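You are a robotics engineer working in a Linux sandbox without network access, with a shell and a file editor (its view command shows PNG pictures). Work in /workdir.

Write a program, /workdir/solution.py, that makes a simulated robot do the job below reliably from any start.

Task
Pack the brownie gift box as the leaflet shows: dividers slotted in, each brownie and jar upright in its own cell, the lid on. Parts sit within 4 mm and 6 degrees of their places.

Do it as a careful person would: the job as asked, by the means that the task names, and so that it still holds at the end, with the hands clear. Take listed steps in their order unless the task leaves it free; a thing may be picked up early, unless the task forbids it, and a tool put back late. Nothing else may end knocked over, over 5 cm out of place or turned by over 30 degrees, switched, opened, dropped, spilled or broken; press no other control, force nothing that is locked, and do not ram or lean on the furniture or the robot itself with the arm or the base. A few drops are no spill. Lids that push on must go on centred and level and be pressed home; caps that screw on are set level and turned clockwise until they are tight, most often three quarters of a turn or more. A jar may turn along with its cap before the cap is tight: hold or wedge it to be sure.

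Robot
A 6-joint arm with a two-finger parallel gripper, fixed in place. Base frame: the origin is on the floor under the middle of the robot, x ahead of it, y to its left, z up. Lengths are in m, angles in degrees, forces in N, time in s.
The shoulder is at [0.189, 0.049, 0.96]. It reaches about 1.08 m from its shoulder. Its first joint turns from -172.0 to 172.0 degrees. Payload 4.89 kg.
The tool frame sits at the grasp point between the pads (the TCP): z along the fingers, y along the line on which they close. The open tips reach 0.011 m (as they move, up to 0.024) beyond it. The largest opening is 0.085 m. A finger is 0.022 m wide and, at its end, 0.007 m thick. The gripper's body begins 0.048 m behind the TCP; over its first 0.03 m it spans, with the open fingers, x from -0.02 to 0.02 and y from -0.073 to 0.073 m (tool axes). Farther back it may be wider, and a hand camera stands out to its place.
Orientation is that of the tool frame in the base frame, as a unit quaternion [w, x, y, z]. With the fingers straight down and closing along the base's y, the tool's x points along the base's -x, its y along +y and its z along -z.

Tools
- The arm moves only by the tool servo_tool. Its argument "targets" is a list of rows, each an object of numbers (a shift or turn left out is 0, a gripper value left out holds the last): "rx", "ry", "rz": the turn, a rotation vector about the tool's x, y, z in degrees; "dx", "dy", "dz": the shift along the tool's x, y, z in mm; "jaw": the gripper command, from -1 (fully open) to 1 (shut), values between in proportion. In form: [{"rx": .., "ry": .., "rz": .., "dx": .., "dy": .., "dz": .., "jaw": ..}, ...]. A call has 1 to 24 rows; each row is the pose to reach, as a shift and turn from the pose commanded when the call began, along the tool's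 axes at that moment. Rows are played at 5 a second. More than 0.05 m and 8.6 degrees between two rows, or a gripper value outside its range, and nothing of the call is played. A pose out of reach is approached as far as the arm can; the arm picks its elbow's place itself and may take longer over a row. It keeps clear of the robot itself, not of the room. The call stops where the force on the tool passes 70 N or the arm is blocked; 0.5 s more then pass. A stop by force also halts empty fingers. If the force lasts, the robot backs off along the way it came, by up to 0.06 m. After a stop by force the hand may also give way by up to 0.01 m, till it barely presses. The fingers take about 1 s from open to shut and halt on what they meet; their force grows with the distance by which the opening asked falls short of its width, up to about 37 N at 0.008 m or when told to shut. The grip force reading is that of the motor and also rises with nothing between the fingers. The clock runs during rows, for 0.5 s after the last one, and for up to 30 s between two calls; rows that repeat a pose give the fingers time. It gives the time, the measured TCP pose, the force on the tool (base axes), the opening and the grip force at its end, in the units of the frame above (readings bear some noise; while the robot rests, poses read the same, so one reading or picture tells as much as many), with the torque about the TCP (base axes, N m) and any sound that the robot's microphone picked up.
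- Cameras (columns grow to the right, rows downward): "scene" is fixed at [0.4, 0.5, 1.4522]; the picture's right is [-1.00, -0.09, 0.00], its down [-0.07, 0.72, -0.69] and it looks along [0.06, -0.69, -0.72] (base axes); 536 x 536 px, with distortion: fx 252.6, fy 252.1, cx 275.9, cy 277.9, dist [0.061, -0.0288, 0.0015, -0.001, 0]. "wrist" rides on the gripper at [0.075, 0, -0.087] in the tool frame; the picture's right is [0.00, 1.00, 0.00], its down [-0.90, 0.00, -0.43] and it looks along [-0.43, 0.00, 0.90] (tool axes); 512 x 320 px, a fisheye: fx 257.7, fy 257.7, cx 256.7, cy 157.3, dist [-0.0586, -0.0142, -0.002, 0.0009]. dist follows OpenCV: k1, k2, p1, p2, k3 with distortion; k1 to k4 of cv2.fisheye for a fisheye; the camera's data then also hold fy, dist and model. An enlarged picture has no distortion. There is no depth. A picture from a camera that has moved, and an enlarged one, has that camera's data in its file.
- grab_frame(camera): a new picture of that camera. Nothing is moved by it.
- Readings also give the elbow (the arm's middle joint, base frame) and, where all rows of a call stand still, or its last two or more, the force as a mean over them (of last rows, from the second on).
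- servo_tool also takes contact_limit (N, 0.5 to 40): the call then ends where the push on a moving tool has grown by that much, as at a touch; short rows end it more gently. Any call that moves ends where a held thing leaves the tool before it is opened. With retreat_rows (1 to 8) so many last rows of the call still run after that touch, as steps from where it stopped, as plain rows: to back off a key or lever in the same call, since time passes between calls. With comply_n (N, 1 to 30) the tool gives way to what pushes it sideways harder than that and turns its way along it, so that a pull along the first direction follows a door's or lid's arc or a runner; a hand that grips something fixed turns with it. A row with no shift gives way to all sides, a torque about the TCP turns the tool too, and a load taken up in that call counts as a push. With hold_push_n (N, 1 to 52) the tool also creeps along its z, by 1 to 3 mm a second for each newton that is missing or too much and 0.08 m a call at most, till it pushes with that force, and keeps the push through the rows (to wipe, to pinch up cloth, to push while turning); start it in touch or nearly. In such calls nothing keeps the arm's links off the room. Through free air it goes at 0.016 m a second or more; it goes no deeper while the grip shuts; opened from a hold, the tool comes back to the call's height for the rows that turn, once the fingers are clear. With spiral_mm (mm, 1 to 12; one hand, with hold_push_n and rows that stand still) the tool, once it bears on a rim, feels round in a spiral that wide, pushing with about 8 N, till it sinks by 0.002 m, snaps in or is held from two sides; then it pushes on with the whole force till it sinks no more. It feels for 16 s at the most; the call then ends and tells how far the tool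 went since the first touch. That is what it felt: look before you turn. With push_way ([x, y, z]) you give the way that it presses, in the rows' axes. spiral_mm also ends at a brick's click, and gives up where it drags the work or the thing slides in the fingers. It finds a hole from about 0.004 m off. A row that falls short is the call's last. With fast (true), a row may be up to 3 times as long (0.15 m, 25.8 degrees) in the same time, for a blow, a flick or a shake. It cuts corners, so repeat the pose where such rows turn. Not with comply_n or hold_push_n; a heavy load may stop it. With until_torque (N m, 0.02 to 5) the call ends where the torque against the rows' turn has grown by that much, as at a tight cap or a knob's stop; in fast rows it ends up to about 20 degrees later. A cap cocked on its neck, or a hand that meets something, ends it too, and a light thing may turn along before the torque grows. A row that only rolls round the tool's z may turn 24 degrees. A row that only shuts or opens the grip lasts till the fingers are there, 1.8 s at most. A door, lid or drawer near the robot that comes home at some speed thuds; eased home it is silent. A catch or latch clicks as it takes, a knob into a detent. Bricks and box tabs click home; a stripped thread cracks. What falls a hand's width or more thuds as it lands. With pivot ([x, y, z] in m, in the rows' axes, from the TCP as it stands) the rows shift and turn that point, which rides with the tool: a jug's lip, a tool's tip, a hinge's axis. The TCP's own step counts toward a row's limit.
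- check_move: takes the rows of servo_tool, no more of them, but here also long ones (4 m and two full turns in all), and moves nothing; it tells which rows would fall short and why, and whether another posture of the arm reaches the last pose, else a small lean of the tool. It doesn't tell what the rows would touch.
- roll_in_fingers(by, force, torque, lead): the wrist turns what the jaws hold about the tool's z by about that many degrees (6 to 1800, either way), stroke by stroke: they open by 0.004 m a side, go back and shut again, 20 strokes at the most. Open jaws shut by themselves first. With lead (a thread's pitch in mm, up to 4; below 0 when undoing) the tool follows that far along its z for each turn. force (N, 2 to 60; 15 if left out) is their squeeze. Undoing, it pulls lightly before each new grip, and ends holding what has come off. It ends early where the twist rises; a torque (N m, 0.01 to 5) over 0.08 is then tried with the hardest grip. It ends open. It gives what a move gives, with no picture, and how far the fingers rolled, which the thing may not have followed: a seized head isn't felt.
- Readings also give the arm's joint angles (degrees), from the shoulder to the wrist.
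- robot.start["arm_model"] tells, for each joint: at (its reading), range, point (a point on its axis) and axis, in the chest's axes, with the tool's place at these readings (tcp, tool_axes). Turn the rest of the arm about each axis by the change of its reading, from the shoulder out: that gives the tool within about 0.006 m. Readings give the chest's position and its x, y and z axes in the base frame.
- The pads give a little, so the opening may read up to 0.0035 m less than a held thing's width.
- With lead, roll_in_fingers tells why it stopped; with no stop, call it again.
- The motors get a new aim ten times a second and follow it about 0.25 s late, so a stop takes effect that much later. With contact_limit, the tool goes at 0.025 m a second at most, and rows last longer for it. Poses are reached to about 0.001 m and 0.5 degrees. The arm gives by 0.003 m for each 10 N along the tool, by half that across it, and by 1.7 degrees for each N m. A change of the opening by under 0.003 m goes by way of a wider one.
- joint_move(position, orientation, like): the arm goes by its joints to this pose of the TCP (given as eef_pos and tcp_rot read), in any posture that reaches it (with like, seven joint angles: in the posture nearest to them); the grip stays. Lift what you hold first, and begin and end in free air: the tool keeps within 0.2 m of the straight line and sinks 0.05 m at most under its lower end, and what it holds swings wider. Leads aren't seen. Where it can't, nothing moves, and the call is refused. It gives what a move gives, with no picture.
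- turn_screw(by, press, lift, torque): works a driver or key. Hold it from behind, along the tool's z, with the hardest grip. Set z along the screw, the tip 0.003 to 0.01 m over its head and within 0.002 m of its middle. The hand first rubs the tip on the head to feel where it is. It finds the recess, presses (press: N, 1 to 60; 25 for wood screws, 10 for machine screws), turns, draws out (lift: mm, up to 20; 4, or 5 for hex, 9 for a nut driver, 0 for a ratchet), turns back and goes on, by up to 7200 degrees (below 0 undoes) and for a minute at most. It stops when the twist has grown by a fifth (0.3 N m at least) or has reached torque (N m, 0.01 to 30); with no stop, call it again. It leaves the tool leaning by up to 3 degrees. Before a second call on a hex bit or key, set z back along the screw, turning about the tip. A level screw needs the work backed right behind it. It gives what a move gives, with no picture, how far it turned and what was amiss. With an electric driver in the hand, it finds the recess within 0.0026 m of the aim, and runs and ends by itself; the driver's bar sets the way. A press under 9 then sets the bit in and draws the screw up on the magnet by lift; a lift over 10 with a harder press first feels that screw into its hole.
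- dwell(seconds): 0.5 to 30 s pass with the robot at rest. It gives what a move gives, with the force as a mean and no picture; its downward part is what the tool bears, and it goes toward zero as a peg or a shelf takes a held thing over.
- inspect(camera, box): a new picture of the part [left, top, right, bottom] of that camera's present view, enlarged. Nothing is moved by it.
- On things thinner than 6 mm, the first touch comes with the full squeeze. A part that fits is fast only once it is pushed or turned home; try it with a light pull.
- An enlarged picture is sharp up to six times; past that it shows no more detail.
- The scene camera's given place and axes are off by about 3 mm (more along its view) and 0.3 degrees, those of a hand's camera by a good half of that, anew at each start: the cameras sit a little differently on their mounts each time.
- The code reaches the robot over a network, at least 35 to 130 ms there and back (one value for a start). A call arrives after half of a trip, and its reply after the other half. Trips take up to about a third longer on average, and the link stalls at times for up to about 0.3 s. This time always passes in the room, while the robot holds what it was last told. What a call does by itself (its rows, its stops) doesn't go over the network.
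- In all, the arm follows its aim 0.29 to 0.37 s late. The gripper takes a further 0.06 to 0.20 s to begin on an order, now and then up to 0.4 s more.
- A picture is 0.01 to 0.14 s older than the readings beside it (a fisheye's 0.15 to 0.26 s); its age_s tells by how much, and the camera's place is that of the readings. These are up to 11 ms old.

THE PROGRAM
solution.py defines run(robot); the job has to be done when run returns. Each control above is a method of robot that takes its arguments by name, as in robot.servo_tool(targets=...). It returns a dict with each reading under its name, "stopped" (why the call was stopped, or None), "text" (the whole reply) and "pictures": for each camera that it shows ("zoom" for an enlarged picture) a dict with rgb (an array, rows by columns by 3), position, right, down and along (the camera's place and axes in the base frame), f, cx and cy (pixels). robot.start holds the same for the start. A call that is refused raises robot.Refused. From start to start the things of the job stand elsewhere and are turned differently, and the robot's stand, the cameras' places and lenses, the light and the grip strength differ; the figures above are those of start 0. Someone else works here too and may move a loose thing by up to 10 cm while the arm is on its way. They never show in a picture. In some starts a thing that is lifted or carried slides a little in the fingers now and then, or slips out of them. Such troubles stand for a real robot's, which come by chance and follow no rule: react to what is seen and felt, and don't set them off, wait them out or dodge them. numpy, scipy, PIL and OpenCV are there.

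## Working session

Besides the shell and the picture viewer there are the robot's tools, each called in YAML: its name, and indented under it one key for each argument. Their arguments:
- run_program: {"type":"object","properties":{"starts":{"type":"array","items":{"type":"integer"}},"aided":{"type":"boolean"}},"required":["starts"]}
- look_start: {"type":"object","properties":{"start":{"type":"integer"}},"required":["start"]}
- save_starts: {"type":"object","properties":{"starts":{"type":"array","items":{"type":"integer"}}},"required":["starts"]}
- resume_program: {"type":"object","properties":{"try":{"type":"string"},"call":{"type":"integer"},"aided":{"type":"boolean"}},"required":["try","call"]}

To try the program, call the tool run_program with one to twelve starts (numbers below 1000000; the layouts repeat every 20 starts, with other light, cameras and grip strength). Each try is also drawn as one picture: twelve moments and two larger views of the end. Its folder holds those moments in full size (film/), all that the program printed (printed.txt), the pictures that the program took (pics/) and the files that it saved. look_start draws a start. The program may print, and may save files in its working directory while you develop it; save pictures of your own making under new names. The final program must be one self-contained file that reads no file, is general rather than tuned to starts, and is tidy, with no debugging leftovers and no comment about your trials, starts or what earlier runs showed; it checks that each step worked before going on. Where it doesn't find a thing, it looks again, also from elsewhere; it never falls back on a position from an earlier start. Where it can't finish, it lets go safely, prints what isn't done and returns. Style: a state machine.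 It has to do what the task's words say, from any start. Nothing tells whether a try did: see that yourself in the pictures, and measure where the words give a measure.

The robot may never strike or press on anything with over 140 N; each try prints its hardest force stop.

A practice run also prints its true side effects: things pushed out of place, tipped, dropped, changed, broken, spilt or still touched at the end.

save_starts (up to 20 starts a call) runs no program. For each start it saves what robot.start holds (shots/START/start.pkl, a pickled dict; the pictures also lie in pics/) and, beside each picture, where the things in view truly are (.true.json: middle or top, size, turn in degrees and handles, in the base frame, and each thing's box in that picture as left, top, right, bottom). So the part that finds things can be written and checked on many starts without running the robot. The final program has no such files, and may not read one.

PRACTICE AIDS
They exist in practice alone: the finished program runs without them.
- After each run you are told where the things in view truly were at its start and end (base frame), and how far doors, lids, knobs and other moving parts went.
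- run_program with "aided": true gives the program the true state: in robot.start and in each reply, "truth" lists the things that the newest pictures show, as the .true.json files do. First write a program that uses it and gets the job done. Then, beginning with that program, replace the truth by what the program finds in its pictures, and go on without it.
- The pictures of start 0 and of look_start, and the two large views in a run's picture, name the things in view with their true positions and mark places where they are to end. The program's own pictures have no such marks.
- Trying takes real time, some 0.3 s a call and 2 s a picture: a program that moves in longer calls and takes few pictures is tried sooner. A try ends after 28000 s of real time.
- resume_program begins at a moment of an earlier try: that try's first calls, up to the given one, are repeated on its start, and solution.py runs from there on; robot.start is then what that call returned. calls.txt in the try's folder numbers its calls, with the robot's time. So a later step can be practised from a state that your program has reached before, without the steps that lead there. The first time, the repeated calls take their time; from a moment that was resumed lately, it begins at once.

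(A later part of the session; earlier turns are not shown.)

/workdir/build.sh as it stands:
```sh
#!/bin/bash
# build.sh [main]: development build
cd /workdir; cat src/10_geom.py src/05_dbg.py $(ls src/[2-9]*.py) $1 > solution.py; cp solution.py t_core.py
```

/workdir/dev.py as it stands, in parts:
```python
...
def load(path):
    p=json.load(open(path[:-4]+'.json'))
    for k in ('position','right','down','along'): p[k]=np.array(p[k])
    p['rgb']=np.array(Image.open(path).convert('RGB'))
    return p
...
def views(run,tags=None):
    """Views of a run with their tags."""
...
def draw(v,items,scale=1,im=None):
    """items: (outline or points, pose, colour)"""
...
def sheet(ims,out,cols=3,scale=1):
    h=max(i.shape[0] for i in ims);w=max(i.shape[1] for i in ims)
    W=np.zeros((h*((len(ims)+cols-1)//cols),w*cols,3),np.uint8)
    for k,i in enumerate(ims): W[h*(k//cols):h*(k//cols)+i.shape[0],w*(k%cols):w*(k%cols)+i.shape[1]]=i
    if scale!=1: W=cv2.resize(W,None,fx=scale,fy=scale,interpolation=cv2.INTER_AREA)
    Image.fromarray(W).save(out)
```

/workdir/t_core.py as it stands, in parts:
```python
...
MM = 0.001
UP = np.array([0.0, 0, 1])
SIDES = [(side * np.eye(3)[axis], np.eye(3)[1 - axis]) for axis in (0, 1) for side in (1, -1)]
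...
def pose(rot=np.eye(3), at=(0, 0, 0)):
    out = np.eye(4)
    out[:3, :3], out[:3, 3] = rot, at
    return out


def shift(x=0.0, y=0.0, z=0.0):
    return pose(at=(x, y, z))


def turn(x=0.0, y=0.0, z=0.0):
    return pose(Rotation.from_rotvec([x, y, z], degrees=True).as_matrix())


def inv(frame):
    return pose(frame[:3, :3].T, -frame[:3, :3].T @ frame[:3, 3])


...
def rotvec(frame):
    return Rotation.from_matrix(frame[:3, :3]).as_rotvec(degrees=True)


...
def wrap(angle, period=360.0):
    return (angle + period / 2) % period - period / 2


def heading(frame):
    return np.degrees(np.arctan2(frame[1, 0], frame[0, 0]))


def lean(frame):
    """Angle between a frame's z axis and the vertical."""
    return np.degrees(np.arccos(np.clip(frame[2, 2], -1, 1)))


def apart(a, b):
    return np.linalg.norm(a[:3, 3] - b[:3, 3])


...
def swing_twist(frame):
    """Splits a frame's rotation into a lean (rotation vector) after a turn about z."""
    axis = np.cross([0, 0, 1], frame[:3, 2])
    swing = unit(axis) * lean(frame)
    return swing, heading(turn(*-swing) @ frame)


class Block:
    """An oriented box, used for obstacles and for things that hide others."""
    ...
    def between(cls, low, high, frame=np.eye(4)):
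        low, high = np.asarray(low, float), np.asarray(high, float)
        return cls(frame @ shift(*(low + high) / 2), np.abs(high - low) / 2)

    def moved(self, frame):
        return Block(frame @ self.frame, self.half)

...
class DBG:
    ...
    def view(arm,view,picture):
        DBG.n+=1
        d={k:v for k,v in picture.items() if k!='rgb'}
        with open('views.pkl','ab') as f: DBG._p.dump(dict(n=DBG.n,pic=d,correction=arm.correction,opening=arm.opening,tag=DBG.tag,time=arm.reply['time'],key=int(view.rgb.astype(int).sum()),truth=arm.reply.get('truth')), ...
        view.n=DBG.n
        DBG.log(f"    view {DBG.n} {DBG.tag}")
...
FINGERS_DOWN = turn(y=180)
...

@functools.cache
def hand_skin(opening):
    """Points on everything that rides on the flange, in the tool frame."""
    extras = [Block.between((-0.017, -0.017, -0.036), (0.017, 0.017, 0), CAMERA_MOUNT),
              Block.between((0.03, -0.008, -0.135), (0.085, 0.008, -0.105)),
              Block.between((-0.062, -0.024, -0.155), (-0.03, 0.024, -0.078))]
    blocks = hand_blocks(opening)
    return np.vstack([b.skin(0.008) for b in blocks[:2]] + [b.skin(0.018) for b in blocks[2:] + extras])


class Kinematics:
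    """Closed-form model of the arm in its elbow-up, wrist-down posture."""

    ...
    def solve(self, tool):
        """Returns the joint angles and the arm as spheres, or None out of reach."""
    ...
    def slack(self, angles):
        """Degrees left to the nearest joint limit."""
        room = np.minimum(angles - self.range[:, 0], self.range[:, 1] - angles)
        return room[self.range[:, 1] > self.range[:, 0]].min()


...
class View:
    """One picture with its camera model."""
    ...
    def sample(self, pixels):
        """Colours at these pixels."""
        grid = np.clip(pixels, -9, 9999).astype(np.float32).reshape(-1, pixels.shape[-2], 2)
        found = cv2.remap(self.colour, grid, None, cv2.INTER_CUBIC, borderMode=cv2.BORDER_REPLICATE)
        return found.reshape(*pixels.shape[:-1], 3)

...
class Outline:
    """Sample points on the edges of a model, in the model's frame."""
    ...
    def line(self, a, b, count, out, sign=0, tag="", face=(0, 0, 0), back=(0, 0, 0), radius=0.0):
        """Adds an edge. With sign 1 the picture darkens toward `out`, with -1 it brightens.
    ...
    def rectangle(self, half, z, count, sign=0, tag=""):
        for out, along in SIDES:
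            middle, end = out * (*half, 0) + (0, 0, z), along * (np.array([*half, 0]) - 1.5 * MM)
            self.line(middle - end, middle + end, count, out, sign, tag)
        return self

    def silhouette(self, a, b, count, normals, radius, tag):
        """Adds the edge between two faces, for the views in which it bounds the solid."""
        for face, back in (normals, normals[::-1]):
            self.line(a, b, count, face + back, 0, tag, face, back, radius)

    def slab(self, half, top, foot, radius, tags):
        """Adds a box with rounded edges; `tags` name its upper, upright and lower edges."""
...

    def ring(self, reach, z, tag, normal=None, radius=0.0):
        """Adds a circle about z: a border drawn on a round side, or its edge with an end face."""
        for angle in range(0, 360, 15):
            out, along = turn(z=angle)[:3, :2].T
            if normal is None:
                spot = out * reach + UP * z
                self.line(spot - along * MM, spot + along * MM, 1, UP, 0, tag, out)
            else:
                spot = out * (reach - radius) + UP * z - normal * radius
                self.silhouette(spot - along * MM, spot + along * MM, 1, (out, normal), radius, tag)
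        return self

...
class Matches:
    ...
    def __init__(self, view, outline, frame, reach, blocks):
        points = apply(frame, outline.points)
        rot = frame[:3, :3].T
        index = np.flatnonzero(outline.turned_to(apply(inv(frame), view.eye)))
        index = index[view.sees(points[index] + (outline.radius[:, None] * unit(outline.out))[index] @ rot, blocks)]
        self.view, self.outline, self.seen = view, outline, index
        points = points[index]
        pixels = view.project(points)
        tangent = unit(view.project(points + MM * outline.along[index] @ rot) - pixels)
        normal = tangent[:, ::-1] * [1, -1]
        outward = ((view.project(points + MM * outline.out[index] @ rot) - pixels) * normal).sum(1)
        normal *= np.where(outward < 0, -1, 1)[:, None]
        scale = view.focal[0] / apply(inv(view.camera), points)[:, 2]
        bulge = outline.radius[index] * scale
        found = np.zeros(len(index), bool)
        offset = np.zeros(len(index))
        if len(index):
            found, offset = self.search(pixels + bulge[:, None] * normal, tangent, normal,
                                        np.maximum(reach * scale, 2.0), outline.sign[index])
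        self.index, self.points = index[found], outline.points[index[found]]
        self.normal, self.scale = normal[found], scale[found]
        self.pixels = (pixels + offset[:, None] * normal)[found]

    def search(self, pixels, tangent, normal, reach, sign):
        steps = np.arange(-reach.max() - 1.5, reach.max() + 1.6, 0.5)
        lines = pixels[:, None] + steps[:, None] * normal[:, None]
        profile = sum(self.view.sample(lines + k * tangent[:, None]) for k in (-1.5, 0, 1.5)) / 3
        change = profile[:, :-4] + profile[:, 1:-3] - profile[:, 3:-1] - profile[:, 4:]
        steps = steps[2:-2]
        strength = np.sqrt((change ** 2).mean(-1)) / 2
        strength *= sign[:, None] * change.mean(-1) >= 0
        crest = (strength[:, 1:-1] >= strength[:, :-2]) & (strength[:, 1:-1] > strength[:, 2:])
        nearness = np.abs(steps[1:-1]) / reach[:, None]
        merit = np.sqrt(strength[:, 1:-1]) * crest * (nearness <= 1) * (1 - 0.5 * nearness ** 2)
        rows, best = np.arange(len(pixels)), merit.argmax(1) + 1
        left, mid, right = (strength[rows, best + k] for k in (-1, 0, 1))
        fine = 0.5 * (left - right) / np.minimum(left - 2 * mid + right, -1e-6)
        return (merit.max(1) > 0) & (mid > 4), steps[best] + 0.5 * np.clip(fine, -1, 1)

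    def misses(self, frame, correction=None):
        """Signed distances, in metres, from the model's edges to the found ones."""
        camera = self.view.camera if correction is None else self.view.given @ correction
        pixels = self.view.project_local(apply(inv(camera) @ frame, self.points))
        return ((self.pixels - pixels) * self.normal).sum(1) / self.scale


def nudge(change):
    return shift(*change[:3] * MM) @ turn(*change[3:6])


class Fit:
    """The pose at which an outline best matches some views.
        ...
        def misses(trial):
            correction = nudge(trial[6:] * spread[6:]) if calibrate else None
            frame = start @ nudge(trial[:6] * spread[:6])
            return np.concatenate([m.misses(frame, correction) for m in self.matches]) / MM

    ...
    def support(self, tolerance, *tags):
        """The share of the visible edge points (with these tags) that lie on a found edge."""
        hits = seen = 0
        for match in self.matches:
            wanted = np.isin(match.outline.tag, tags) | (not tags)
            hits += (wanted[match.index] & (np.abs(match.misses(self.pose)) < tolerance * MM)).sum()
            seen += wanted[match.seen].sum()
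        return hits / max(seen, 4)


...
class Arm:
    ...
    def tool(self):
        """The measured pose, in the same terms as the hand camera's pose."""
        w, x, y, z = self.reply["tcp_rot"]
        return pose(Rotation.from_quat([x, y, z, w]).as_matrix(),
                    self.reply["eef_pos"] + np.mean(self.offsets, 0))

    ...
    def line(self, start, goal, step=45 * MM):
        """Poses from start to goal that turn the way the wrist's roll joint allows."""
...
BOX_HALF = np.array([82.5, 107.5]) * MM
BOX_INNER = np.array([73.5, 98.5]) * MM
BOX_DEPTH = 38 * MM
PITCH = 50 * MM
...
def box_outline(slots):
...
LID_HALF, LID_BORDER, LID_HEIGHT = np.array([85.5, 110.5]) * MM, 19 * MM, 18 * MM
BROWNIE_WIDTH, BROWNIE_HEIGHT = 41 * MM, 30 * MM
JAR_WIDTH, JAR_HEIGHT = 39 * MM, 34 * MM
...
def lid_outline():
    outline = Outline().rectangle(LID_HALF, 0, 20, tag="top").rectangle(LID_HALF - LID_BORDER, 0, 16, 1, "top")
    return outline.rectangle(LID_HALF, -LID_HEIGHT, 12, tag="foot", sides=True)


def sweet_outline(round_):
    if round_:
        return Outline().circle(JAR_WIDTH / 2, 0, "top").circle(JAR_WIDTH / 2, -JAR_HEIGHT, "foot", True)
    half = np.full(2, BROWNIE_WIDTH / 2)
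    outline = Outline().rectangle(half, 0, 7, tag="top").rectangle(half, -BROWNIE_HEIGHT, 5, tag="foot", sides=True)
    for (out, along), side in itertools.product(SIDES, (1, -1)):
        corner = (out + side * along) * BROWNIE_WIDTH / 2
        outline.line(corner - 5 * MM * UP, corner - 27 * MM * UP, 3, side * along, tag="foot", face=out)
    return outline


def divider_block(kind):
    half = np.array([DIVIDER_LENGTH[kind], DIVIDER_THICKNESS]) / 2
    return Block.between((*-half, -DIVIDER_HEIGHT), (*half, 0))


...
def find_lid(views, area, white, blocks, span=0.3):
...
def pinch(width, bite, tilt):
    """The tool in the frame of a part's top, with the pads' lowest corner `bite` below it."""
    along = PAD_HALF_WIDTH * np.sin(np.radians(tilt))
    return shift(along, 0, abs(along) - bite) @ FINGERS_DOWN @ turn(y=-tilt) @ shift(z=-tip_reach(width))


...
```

View /workdir/v/a.png

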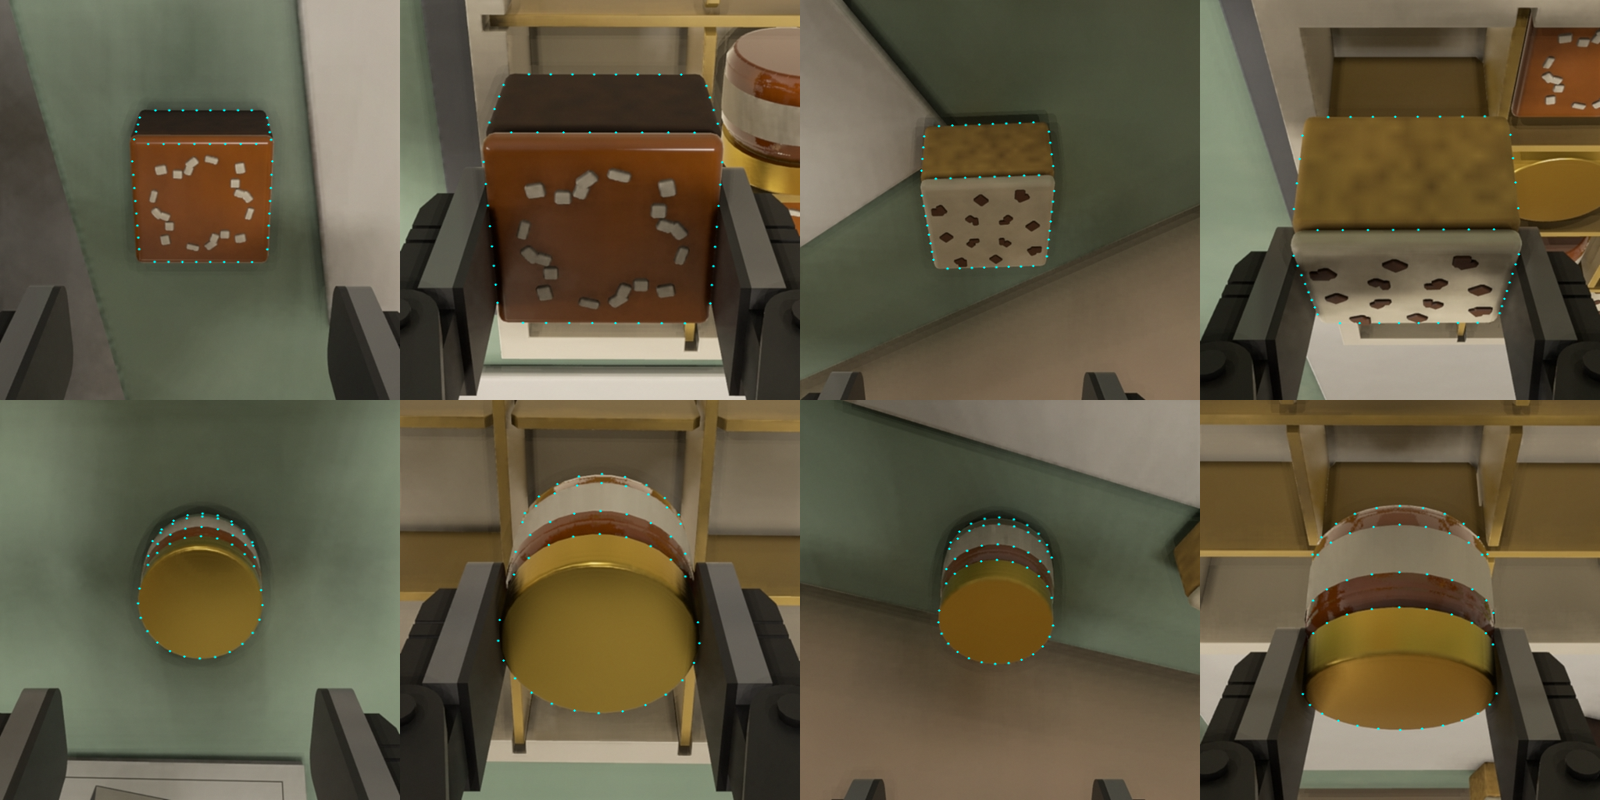

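```bash
cd /workdir && python - <<'E'
s=open('src/40_fit.py').read()
a=s.index('    def search('); b=s.index('    def misses(')
new='''    def search(self, pixels, tangent, normal, reach, sign):
        """The strongest near edge across each point: its contrast (0 for none) and its offset."""
        step = max(0.5, reach.mean() / 10)
        steps = step * np.arange(-np.ceil(reach.max() / step) - 3, np.ceil(reach.max() / step) + 4)
        lines = pixels[:, None] + steps[:, None] * normal[:, None]
        profile = sum(self.view.sample(lines + k * tangent[:, None]) for k in (-1.5, 0, 1.5)) / 3
        before, after = profile[:, :-4] + profile[:, 1:-3], profile[:, 3:-1] + profile[:, 4:]
        steps = steps[2:-2]
        strength = np.sqrt(((before - after) ** 2).mean(-1)) * (sign[:, None] * (before - after).mean(-1) >= 0)
        contrast = strength / ((before + after).mean(-1) / 2 + 40)
        crest = (strength[:, 1:-1] >= strength[:, :-2]) & (strength[:, 1:-1] > strength[:, 2:])
        nearness = np.abs(steps[1:-1]) / reach[:, None]
        merit = np.sqrt(contrast[:, 1:-1]) * crest * (nearness <= 1) * (1 - 0.5 * nearness ** 2)
        rows, best = np.arange(len(pixels)), merit.argmax(1) + 1
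        left, mid, right = (strength[rows, best + k] for k in (-1, 0, 1))
        fine = 0.5 * (left - right) / np.minimum(left - 2 * mid + right, -1e-6)
        return contrast[rows, best] * (merit.max(1) > 0) * (mid > 8), steps[best] + step * np.clip(fine, -1, 1)

'''
s=s[:a]+new+s[b:]
s=s.replace('''        found = np.zeros(len(index), bool)
        offset = np.zeros(len(index))
        if len(index):
            found, offset = self.search(pixels + bulge[:, None] * normal, tangent, normal,
                                        np.maximum(reach * scale, 2.0), outline.sign[index])
        self.index, self.points = index[found], outline.points[index[found]]
''','''        contrast = offset = np.zeros(len(index))
        if len(index):
            contrast, offset = self.search(pixels + bulge[:, None] * normal, tangent, normal,
                                           np.maximum(reach * scale, 2.0), outline.sign[index])
        found = contrast > 0
        self.index, self.points, self.contrast = index[found], outline.points[index[found]], contrast[found]
''')
s=s.replace('''        """The share of the visible edge points (with these tags) that lie on a found edge."""''','''        """The share of the visible edge points (with these tags) that lie on a clear edge."""''')
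s=s.replace("hits += (wanted[match.index] & (np.abs(match.misses(self.pose)) < tolerance * MM)).sum()","near = wanted[match.index] & (np.abs(match.misses(self.pose)) < tolerance * MM)\n            hits += np.tanh(match.contrast[near] / 0.1).sum()")
s=s.replace('''    def silhouette(self, a, b, count, normals, radius, tag):
        """Adds the edge between two faces, for the views in which it bounds the solid."""
        for face, back in (normals, normals[::-1]):
            self.line(a, b, count, face + back, 0, tag, face, back, radius)
''','''    def silhouette(self, a, b, count, normals, radius, tag):
        """Adds the edge between two faces, for the views in which it bounds the solid."""
        for face, back in (normals, normals[::-1]):
            self.line(a, b, count, face + back, tag == "seam" and back[2] < 0, tag, face, back, radius)
''')
s=s.replace('''    def ring(self, reach, z, tag, normal=None, radius=0.0):''','''    def ring(self, reach, z, tag, normal=None, radius=0.0, sign=0):''').replace("1, UP, 0, tag, out)","1, UP, sign, tag, out)")
open('src/40_fit.py','w').write(s)
s=open('src/60_parts.py').read()
a=s.index('def sweet_outline'); b=s.index('def divider_block')
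s=s[:a]+'''@functools.cache
def sweet_outline(round_):
    if round_:
        outline = Outline().ring(19 * MM, 0, "top", UP, 0.8 * MM).ring(19 * MM, -8.7 * MM, "seam", -UP)
        outline.ring(19.65 * MM, -15.8 * MM, "side", sign=1).ring(19.65 * MM, -27 * MM, "side", sign=-1)
        return outline.ring(19.65 * MM, -JAR_HEIGHT, "side", -UP, 4 * MM)
    half = (20.1 * MM, 20.1 * MM)
    outline = Outline().slab(half, -1.1 * MM, -5.2 * MM, 1.5 * MM, ("top", "", "seam"))
    return outline.slab(half, -5.2 * MM, -BROWNIE_HEIGHT, 1.5 * MM, ("", "side", "side"))


'''+s[b:]
s=s.replace('''    return outline.rectangle(LID_HALF, -LID_HEIGHT, 12, tag="foot", sides=True)''','''    return outline.slab(LID_HALF, 0, -LID_HEIGHT, 0, ("", "", "side"))''')
open('src/60_parts.py','w').write(s)
E
./build.sh
cat > t_fit.py <<'E'
import sys,pickle,glob,numpy as np,dev,time
from t_core import *
np.set_printoptions(suppress=True,precision=1)
run='runs/010_start13'
V={v.n:v for v in dev.views(run)}
rng=np.random.default_rng(0)
def P(T): return f'{np.round(T[:3,3]*1000,1)} {np.round(rotvec(T),1)}'
for f in sorted(glob.glob(run+'/pre*.pkl')+glob.glob(run+'/hand*.pkl')):
    n=int(''.join(c for c in f.split('/')[-1] if c.isdigit())); kind,st,fit=pickle.load(open(f,'rb'))
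    o=sweet_outline(kind=='jar'); R=[]; t=time.time()
    for k in range(10):
        s=fit@nudge(rng.normal(size=6)*[3,1,3,2,5,2])
        F=Fit([V[n]],o,s,(6,6,6,8,8,5),(7,5,3,1.5,.8)); R.append((F.support(.4),F))
    R.sort(key=lambda r:-r[0]); B=R[0][1]
    print(n,kind[:4],V[n].tag[:4],round((B.pose[2,3]-.74-(.034 if kind=='jar' else .03))*1000,1),round(lean(B.pose),1),' '.join(f'{r[0]:.2f}' for r in R[::3]),'ok',sum(apart(r[1].pose,B.pose)<.0012 for r in R),'t',round((time.time()-t)/10,2))
box=pickle.load(open('runs/009_start13/box.pkl','rb'))[0]; print(P(box))
F=Fit([V[45]],box_outline(False),box,(3,3,.01,.01,.01,1),(3,1.5,1,.7)); print('box',P(inv(box)@F.pose),F.support(.4))
for r in (-1,0,1):
  for c in (-3,-1,1,3):
    cell=box@shift(r*PITCH,c*PITCH/2,.03-BOX_DEPTH+.004*(r==0 and abs(c)==1))
    F=Fit([V[45]],sweet_outline(r==0 and abs(c)==1),cell,(3,3,.01,.01,.01,4),(3,2,1)); print(r,c,(inv(cell)@F.pose)[:2,3]*1000,round(F.support(.5,'top'),2),end=' ; ')
E
python t_fit.py
```

```text
12 jar swee 64.1 0.3 0.97 0.96 0.93 0.78 ok 10 t 0.01
15 toff swee 70.4 1.0 0.99 0.94 0.94 0.58 ok 8 t 0.01
18 toff swee 70.4 0.6 0.99 0.99 0.99 0.46 ok 8 t 0.01
21 toff swee 69.3 0.3 1.00 1.00 1.00 0.47 ok 9 t 0.01
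25 toff swee 68.5 0.6 0.99 0.99 0.99 0.48 ok 9 t 0.01
28 pist swee 69.1 10.3 0.46 0.33 0.31 0.22 ok 1 t 0.01
31 pist swee 70.6 0.4 1.00 1.00 1.00 0.46 ok 8 t 0.01
34 rasp swee 57.2 29.3 0.73 0.50 0.45 0.19 ok 1 t 0.01
37 rasp swee 71.3 0.0 0.99 0.99 0.99 0.99 ok 10 t 0.01
40 blon swee 69.5 0.8 0.90 0.90 0.90 0.27 ok 9 t 0.01
43 blon swee 68.6 2.2 0.96 0.96 0.96 0.36 ok 7 t 0.01
9 jar swee 59.5 4.8 0.93 0.91 0.90 0.26 ok 8 t 0.01
11 jar pres -0.1 0.1 0.96 0.93 0.93 0.93 ok 10 t 0.01
14 toff pres 5.5 0.1 1.00 1.00 0.97 0.95 ok 10 t 0.01
17 toff pres 0.1 0.0 0.97 0.89 0.89 0.89 ok 10 t 0.01
20 toff pres -0.2 0.1 0.98 0.98 0.98 0.53 ok 9 t 0.01
23 toff pres -0.1 0.4 0.98 0.98 0.98 0.51 ok 8 t 0.01
24 toff pres -0.4 0.1 0.99 0.99 0.99 0.46 ok 9 t 0.01
27 pist pres 1.4 0.0 0.93 0.93 0.93 0.93 ok 10 t 0.01
30 pist pres 1.0 0.2 0.92 0.92 0.92 0.58 ok 8 t 0.01
33 rasp pres 6.6 0.3 0.96 0.96 0.96 0.96 ok 10 t 0.01
36 rasp pres 0.3 0.2 0.96 0.96 0.96 0.43 ok 9 t 0.01
39 blon pres 7.0 0.1 0.96 0.96 0.96 0.35 ok 8 t 0.01
42 blon pres 4.5 8.5 0.97 0.97 0.97 0.72 ok 8 t 0.01
8 jar pres 0.2 0.3 0.93 0.93 0.93 0.91 ok 10 t 0.01
[609.3 -90.2 786. ] [ 0.  -0.   0.3]
box [ 0.6  1.  -0. ] [-0.  -0.  -0.1] 0.9144973754882812
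-1 -3 [-0.3 -0.4] 0.72 ; -1 -1 [-0.1  2.4] 1.0 ; -1 1 [-0.6 -0.3] 0.46 ; -1 3 [-0.6  2.1] 0.41 ; 0 -3 [-0.5  1.4] 0.49 ; 0 -1 [0.4 0.4] 0.17 ; 0 1 [ 0.2 -0. ] 0.1 ; 0 3 [1.5 2.2] 0.37 ; 1 -3 [1.3 0.8] 0.0 ; 1 -1 [-0.6  2.2] 0.39 ; 1 1 [-0.1  0.6] 0.36 ; 1 3 [0.4 1.3] 0.0 ; 
```

```bash
cd /workdir && cat > t_pl.py <<'E'
import sys,pickle,glob,numpy as np,dev,time
from t_core import *
np.set_printoptions(suppress=True,precision=1)
run='runs/010_start13'
V={v.n:v for v in dev.views(run)}
box=pickle.load(open('runs/009_start13/box.pkl','rb'))[0]
seats=[('long',shift(x,0,-.003)@turn(z=90)) for x in (-.025,.025)]+[('short',shift(0,y,-.003)) for y in (0,-.05,.05)]
def walls(B):
    return [divider_block(k).moved(B@s) for k,s in seats]+[Block.between(out*(*BOX_INNER,0)-along*(*BOX_HALF,0)-UP*.038,out*(*BOX_HALF,0)+along*(*BOX_HALF,0)-UP*.0003,B) for out,along in SIDES]
ims=[]
for f in sorted(glob.glob(run+'/placed*.pkl')):
    n=int(''.join(c for c in f.split('/')[-1] if c.isdigit())); kind,cell,fit=pickle.load(open(f,'rb'))
    G=Fit([V[n]],box_outline(True),box,(2,2,.01,.01,.01,.1),(2,1,.6))
    o=sweet_outline(kind=='jar')
    F=max((Fit([V[n]],o,cell@shift(x,y),(3,3,.01,.01,.01,4),(2,1,.6),walls(G.pose)) for x in (-.002,0,.002) for y in (-.002,0,.002)),key=lambda f:f.support(.3))
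    c=inv(box)@cell
    print(n,kind[:4],c[:2,3]*1000,'yaw',round(swing_twist(V[n].tool@FINGERS_DOWN)[1]),'box',(inv(box)@G.pose)[:2,3]*1000,round(G.support(.3),2),'sweet',(inv(cell)@F.pose)[:2,3]*1000,round(F.support(.3),2))
    ims.append(dev.draw(V[n],[(o,F.pose,(0,255,255)),(box_outline(True),G.pose,(255,0,0))]))
dev.sheet(ims[2:8],'v/a.png',3,.9)
E
python t_pl.py; grep -n -A9 "view 15 " runs/010_start13/log.txt | cut -c1-220
```

```text
10 jar [-0. 25.] yaw 0 box [0. 0.] 0.0 sweet [-2.2  0.5] 0.63
13 jar [ -0. -25.] yaw -90 box [0.4 0.8] 1.0 sweet [1.9 2.6] 0.57
16 toff [50. 25.] yaw -91 box [1.  0.6] 0.98 sweet [0.7 3.1] 0.91
19 toff [ 0. 75.] yaw -90 box [1.4 0.6] 0.99 sweet [0.2 2.4] 0.99
22 toff [  0. -75.] yaw -90 box [0.4 1. ] 0.95 sweet [0.5 3. ] 0.97
26 toff [-50. -25.] yaw -90 box [0.8 1.1] 0.95 sweet [-0.2  2.8] 0.99
29 pist [ 50. -25.] yaw -90 box [0.9 0.5] 0.98 sweet [ 2.1 -1.7] 0.36
32 pist [-50.  25.] yaw -90 box [1.1 1.2] 0.98 sweet [-0.3  1.6] 0.7
35 rasp [50. 75.] yaw -90 box [1.4 0.4] 0.96 sweet [2.5 2. ] 0.52
38 rasp [-50. -75.] yaw -90 box [0.5 1. ] 0.98 sweet [-0.4  1.2] 0.65
41 blon [ 50. -75.] yaw -90 box [0.5 0.5] 0.93 sweet [0.1 2.7] 0.86
44 blon [-50.  75.] yaw -90 box [0.9 1. ] 0.96 sweet [ 0.3 -0.2] 0.99
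63:    view 15 sweetinhand
64-    t257.4 n2 [659.2 -67.1 834.3] err[ 0.2 -0.2 -0.4] F[-0.3, -0.5, -0.4] T[-0.02, 0.01, 0.03] w41.1 g16.4    
65-    t259.6 n3 [659.5 -66.8 809.6] err[ 0.5  0.1 -1.1] F[-0.04, -0.18, -0.53] T[0.0, 0.02, -0.03] w41.1 g16.5 {'contact_limit': 5}   
66-    t261.2 n3 [659.5 -66.9 809.6] err[ 0.4 -0.  -0.8] F[0.0, -0.15, -0.08] T[-0.02, 0.02, 0.03] w49.3 g0.1    
67-    t263.2 n6 [659.6 -66.1 869.8] err[ 0.5  0.8 -0.6] F[-0.27, -0.06, 0.32] T[0.0, 0.0, -0.02] w59.9 g0.0    
68-    view 16 placed
69-    t266.2 n10 [ 443.3 -179.3  848.1] err[0.8 0.5 0.1] F[-0.18, -0.21, 0.08] T[-0.02, 0.05, 0.0] w55.1 g0.1    
70-    view 17 presweet
71-    t268.4 n6 [ 442.2 -183.3  799.4] err[-0.6  0.3  0.6] F[0.19, 0.25, -0.41] T[0.01, -0.01, 0.01] w55.1 g0.1    
72-    t270.7 n3 [ 442.3 -183.4  774.5] err[-0.5  0.2  0.7] F[-0.02, 0.26, -0.09] T[-0.02, -0.03, -0.01] w55.1 g0.0 {'contact_limit': 8}   
```

```bash
cd /workdir && cat > t_lid.py <<'E'
import pickle,numpy as np,dev,truth
from t_core import *
ims=[];L={}
for s in range(20):
    d=pickle.load(open(f'shots/{s}/start.pkl','rb')); K=Kinematics(d)
    x,y,a=truth.BOX[s]; T=shift(x,y,.74)@turn(z=a)
    vs=[View(d['pictures']['scene']),View(d['pictures']['wrist'],opening=.085)]
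    sc,D=find_lid(vs,T@shift(.25,.3,LID_HEIGHT),None,[],.25)
    r=D[:3,3]-K.foot; rel=wrap(heading(D)-np.degrees(np.arctan2(r[1],r[0])),180)
    res={}
    for yaw in (0,90):
        best=None
        for t in sorted(range(-60,61,5),key=abs):
            for k in (0,180):
                tool=D@turn(z=yaw+k)@shift(z=.02)@pinch(.017,.016,t)
                ok=[K.solve(shift(z=h)@tool) for h in (0,.07)]
                if all(o is not None and K.slack(o[0])>8 and o[0][3]>12 for o in ok) and best is None: best=t
        res[yaw]=best
    L[s]=D
    print(s,round(sc,2),np.round((inv(T)@D)[:2,3],3),round(np.hypot(*r[:2]),3),'ribbon vs radial',round(rel),res)
pickle.dump(L,open('v/lids.pkl','wb'))
E
python t_lid.py; python -c "
import dev
V=dev.views('runs/010_start13',[46,47,48])
dev.sheet([v.rgb for v in V],'v/a.png',3)"
```

```text
0 0.94 [0.333 0.311] 0.876 ribbon vs radial 66 {0: 0, 90: 0}
1 0.94 [0.312 0.26 ] 0.969 ribbon vs radial 68 {0: -45, 90: -15}
2 0.77 [0.234 0.338] 0.822 ribbon vs radial -78 {0: 0, 90: 0}
3 0.94 [0.249 0.26 ] 0.728 ribbon vs radial -76 {0: 0, 90: 0}
4 0.94 [0.252 0.26 ] 0.88 ribbon vs radial 67 {0: 0, 90: 0}
5 0.94 [0.201 0.389] 0.744 ribbon vs radial 49 {0: 0, 90: 0}
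6 0.93 [0.246 0.269] 0.85 ribbon vs radial -5 {0: 0, 90: 0}
7 0.94 [0.204 0.326] 0.695 ribbon vs radial 73 {0: 0, 90: 0}
8 0.87 [0.288 0.311] 0.904 ribbon vs radial 73 {0: 0, 90: 0}
9 0.94 [0.273 0.332] 0.906 ribbon vs radial -69 {0: 0, 90: 0}
10 0.92 [0.192 0.296] 0.738 ribbon vs radial 52 {0: 0, 90: 0}
11 0.6 [0.195 0.269] 0.749 ribbon vs radial 81 {0: 0, 90: 0}
12 0.94 [0.21  0.296] 0.708 ribbon vs radial 3 {0: 0, 90: 0}
13 0.74 [0.303 0.26 ] 0.87 ribbon vs radial 40 {0: 0, 90: 0}
14 0.87 [0.24  0.302] 0.758 ribbon vs radial 90 {0: 0, 90: 0}
15 0.51 [0.192 0.29 ] 0.817 ribbon vs radial 40 {0: 0, 90: 0}
16 0.91 [0.228 0.29 ] 0.842 ribbon vs radial -31 {0: 0, 90: 0}
17 0.93 [0.213 0.302] 0.807 ribbon vs radial 68 {0: 0, 90: 0}
18 0.93 [0.291 0.335] 0.939 ribbon vs radial 0 {0: 10, 90: None}
19 0.93 [0.195 0.377] 0.782 ribbon vs radial 78 {0: 0, 90: 0}
```

View /workdir/v/a.png

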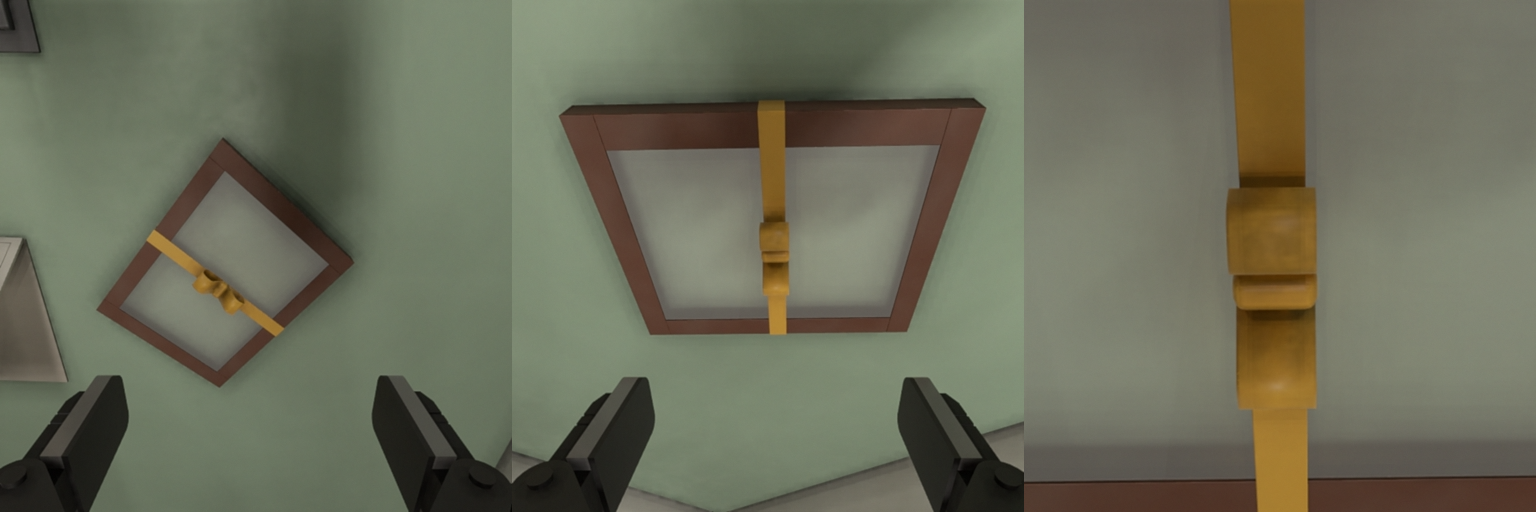

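```bash
cd /workdir && grep -E "w[0-9]\.[0-9] g" runs/009_start13/log.txt | awk '{for(i=1;i<=NF;i++) if($i ~ /^w[0-9]/) printf "%s %s; ", $i, $(i+1)}' | cut -c1-900; echo; cat runs/009_start13/printed.txt | cut -c1-150; cat t_s.py; python -c "
import dev
V=dev.views('runs/009_start13',['predivider','inhand'])
print([(v.n,v.tag) for v in V])
dev.sheet([V[k].rgb for k in (0,1,3,4,5,9)],'v/a.png',3,.9)"
```

```text
w2.6 g38.0; w2.6 g37.3; w2.6 g38.0; w2.6 g37.8; w2.6 g37.6; w2.6 g37.5; w2.7 g37.9; w2.7 g37.2; w2.7 g37.3; w2.7 g37.3; w2.7 g37.3; w2.7 g37.4; w2.9 g38.0; w2.9 g38.2; w2.9 g37.2; w2.9 g37.4; w2.9 g37.8; w2.9 g37.0; w2.7 g38.0; w2.7 g37.4; w2.7 g38.0; w2.7 g37.8; w2.7 g37.9; w2.7 g38.2; w2.7 g38.0; w2.7 g37.2; w2.7 g37.4; w2.7 g37.1; w2.7 g37.9; w2.7 g37.2; 

pre long [0.   1.12 0.  ] [ 0.  -0.  -0.1] 0.578125 0.0
 held [ 0.   -0.08  0.  ] [-0.    0.    0.43] 1.0 0.0 w 0.0026
 above [ 0.55 -0.21 41.15] [0.06 0.   0.16]
 entry True [-0.45 -0.1  29.45] [0.06 0.   0.16] [0.9 0.5 0.2] [-0.02, 0.03, -0.04]
 home True [-0.67  0.1  -0.41] [0.06 0.16 0.16] [-2.   1.5  9.8] [-0.07, 0.07, -0.03]
pre long [ 0.9   0.74 -0.01] [-0.   -0.   -0.24] 0.5 0.5
 held [-0.    0.03 -0.  ] [ 0.   -0.    0.04] 1.0 0.0 w 0.0027
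 above [ 0.47 -0.11 40.84] [-0.07 -0.03  0.21]
 entry True [-0.33  0.39 30.24] [-0.07 -0.03  0.21] [-0.1  0.   0.1] [0.02, 0.03, -0.02]
 home True [-0.33 -0.11 -0.26] [-0.07 -0.03  0.21] [-2.3  0.9 10.7] [0.03, 0.11, 0.01]
pre short [ 0.65  0.74 -0.14] [-0.    0.    0.05] 1.0 1.0
 held [ 0.05 -0.06 -0.  ] [ 0.   -0.    0.35] 0.97 0.75 w 0.0029
 above [-0.28 -0.12 40.68] [0.12 0.12 0.18]
 entry True [2.000e-02 7.000e-02 2.968e+01] [0.12 0.12 0.18] [-1.   0.8 -0.4] [-0.04, -0.02, -0.03]
 home True [ 0.63 -0.43 -0.22] [0.12 0.01 0.18] [-2.6  0.9  9.9] [0.0, 0.04, 0.02]
pre short [0.96 0.35 0.09] [ 0.   -0.    0.24] 1.0 1.0
 held [ 0.22  0.83 -0.  ] [ 0.   -0.    0.01] 1.0 0.75 w 0.0027
 above [ 3.000e-02 -1.800e-01  4.062e+01] [-0.22 -0.   -0.31]
 entry True [3.000e-02 1.200e-01 3.042e+01] [-0.22 -0.   -0.19] [ 0.4 -0.4 -0.6] [-0.01, 0.01, 0.03]
 home False [-0.38 -0.69  0.32] [-0.22 -0.   -0.19] [-0.1  0.4  0.5] [-0.03, -0.04, 0.01]
pre short [0.98 0.92 0.11] [ 0.   -0.    0.29] 1.0 1.0
 held [-1.36  0.04 -0.  ] [ 0.   -0.    0.13] 1.0 0.75 w 0.0027
 above [-0.54  0.26 41.34] [ 0.    0.12 -0.15]
 entry True [-0.34  0.25 30.44] [ 0.    0.12 -0.15] [-0.5  0.4  0.9] [-0.01, 0.02, 0.0]
 home True [-0.23  0.15 -0.07] [ 0.    0.   -0.15] [-2.2  0.4 10.9] [0.01, 0.0, 0.0]
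from t_core import *
import dev,truth,pickle,sys,time
DBG.log=lambda *a:None
ims=[]
for run,s in (('runs/008_start8',8),('runs/008_start1',1),('runs/008_start0',0),('runs/008_start13',13)):
    box,corr=pickle.load(open(run+'/box.pkl','rb')); table=box@shift(z=-RIM_HEIGHT)
    O=dev.views(run,['overview'])[0]; V=dev.views(run,['survey'])
    white=find_white(O,table); L=find_leaflet(V,table,white)
    blocks=[Block(L@turn(y=30)@shift(.002,0,.15),(.002,.21,.15)),Block.between((-.0825,-.1075,-.04),(.0825,.1075,0),box)]
    T=[t for t in truth.things(s) if 'div' not in t['name'] and 'lid' not in t['name']]
    t0=time.time()
    S=find_sweets(V,Chart(table@shift(z=.034),(-.22,.4),(-.48,.3),.0015),white,blocks)
    print(run,len(S),round(time.time()-t0,1))
    for w in S:
        t=min(T,key=lambda t:np.hypot(*(t['centre'][:2]-w.pose[:2,3]))); c=apply(w.pose,(0,0,-w.height/2)); e=(c-t['centre'])*1000; f=w.fit
        sp=max(top_looks(v,w.pose,white)[2] for v in V if v.sees(w.pose[None,:3,3],blocks).all())
        if np.abs(e).max()>2.2 or abs(lean(f.pose)-t['tilt'])>4 or f.support(1,'top')<.7: print('  ',w.kind,f'{w.score:.2f} top{f.support(1,"top"):.2f} foot{f.support(1,"foot"):.2f}',t['name'][:12] if np.hypot(*e[:2])<25 else '-',np.round(e).astype(int),f'tilt {lean(f.pose):.0f}/{t["tilt"]} sp {sp:.3f}')
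    for v in V[1:3]: ims.append(dev.draw(v,[(sweet_outline(w.round),w.pose,(255,0,0)) for w in S]))
dev.sheet(ims,'v/a.png',4,.8)
[(8, 'predivider'), (9, 'inhand'), (10, 'predivider'), (11, 'inhand'), (12, 'predivider'), (13, 'inhand'), (14, 'predivider'), (15, 'inhand'), (16, 'predivider'), (17, 'inhand')]
```

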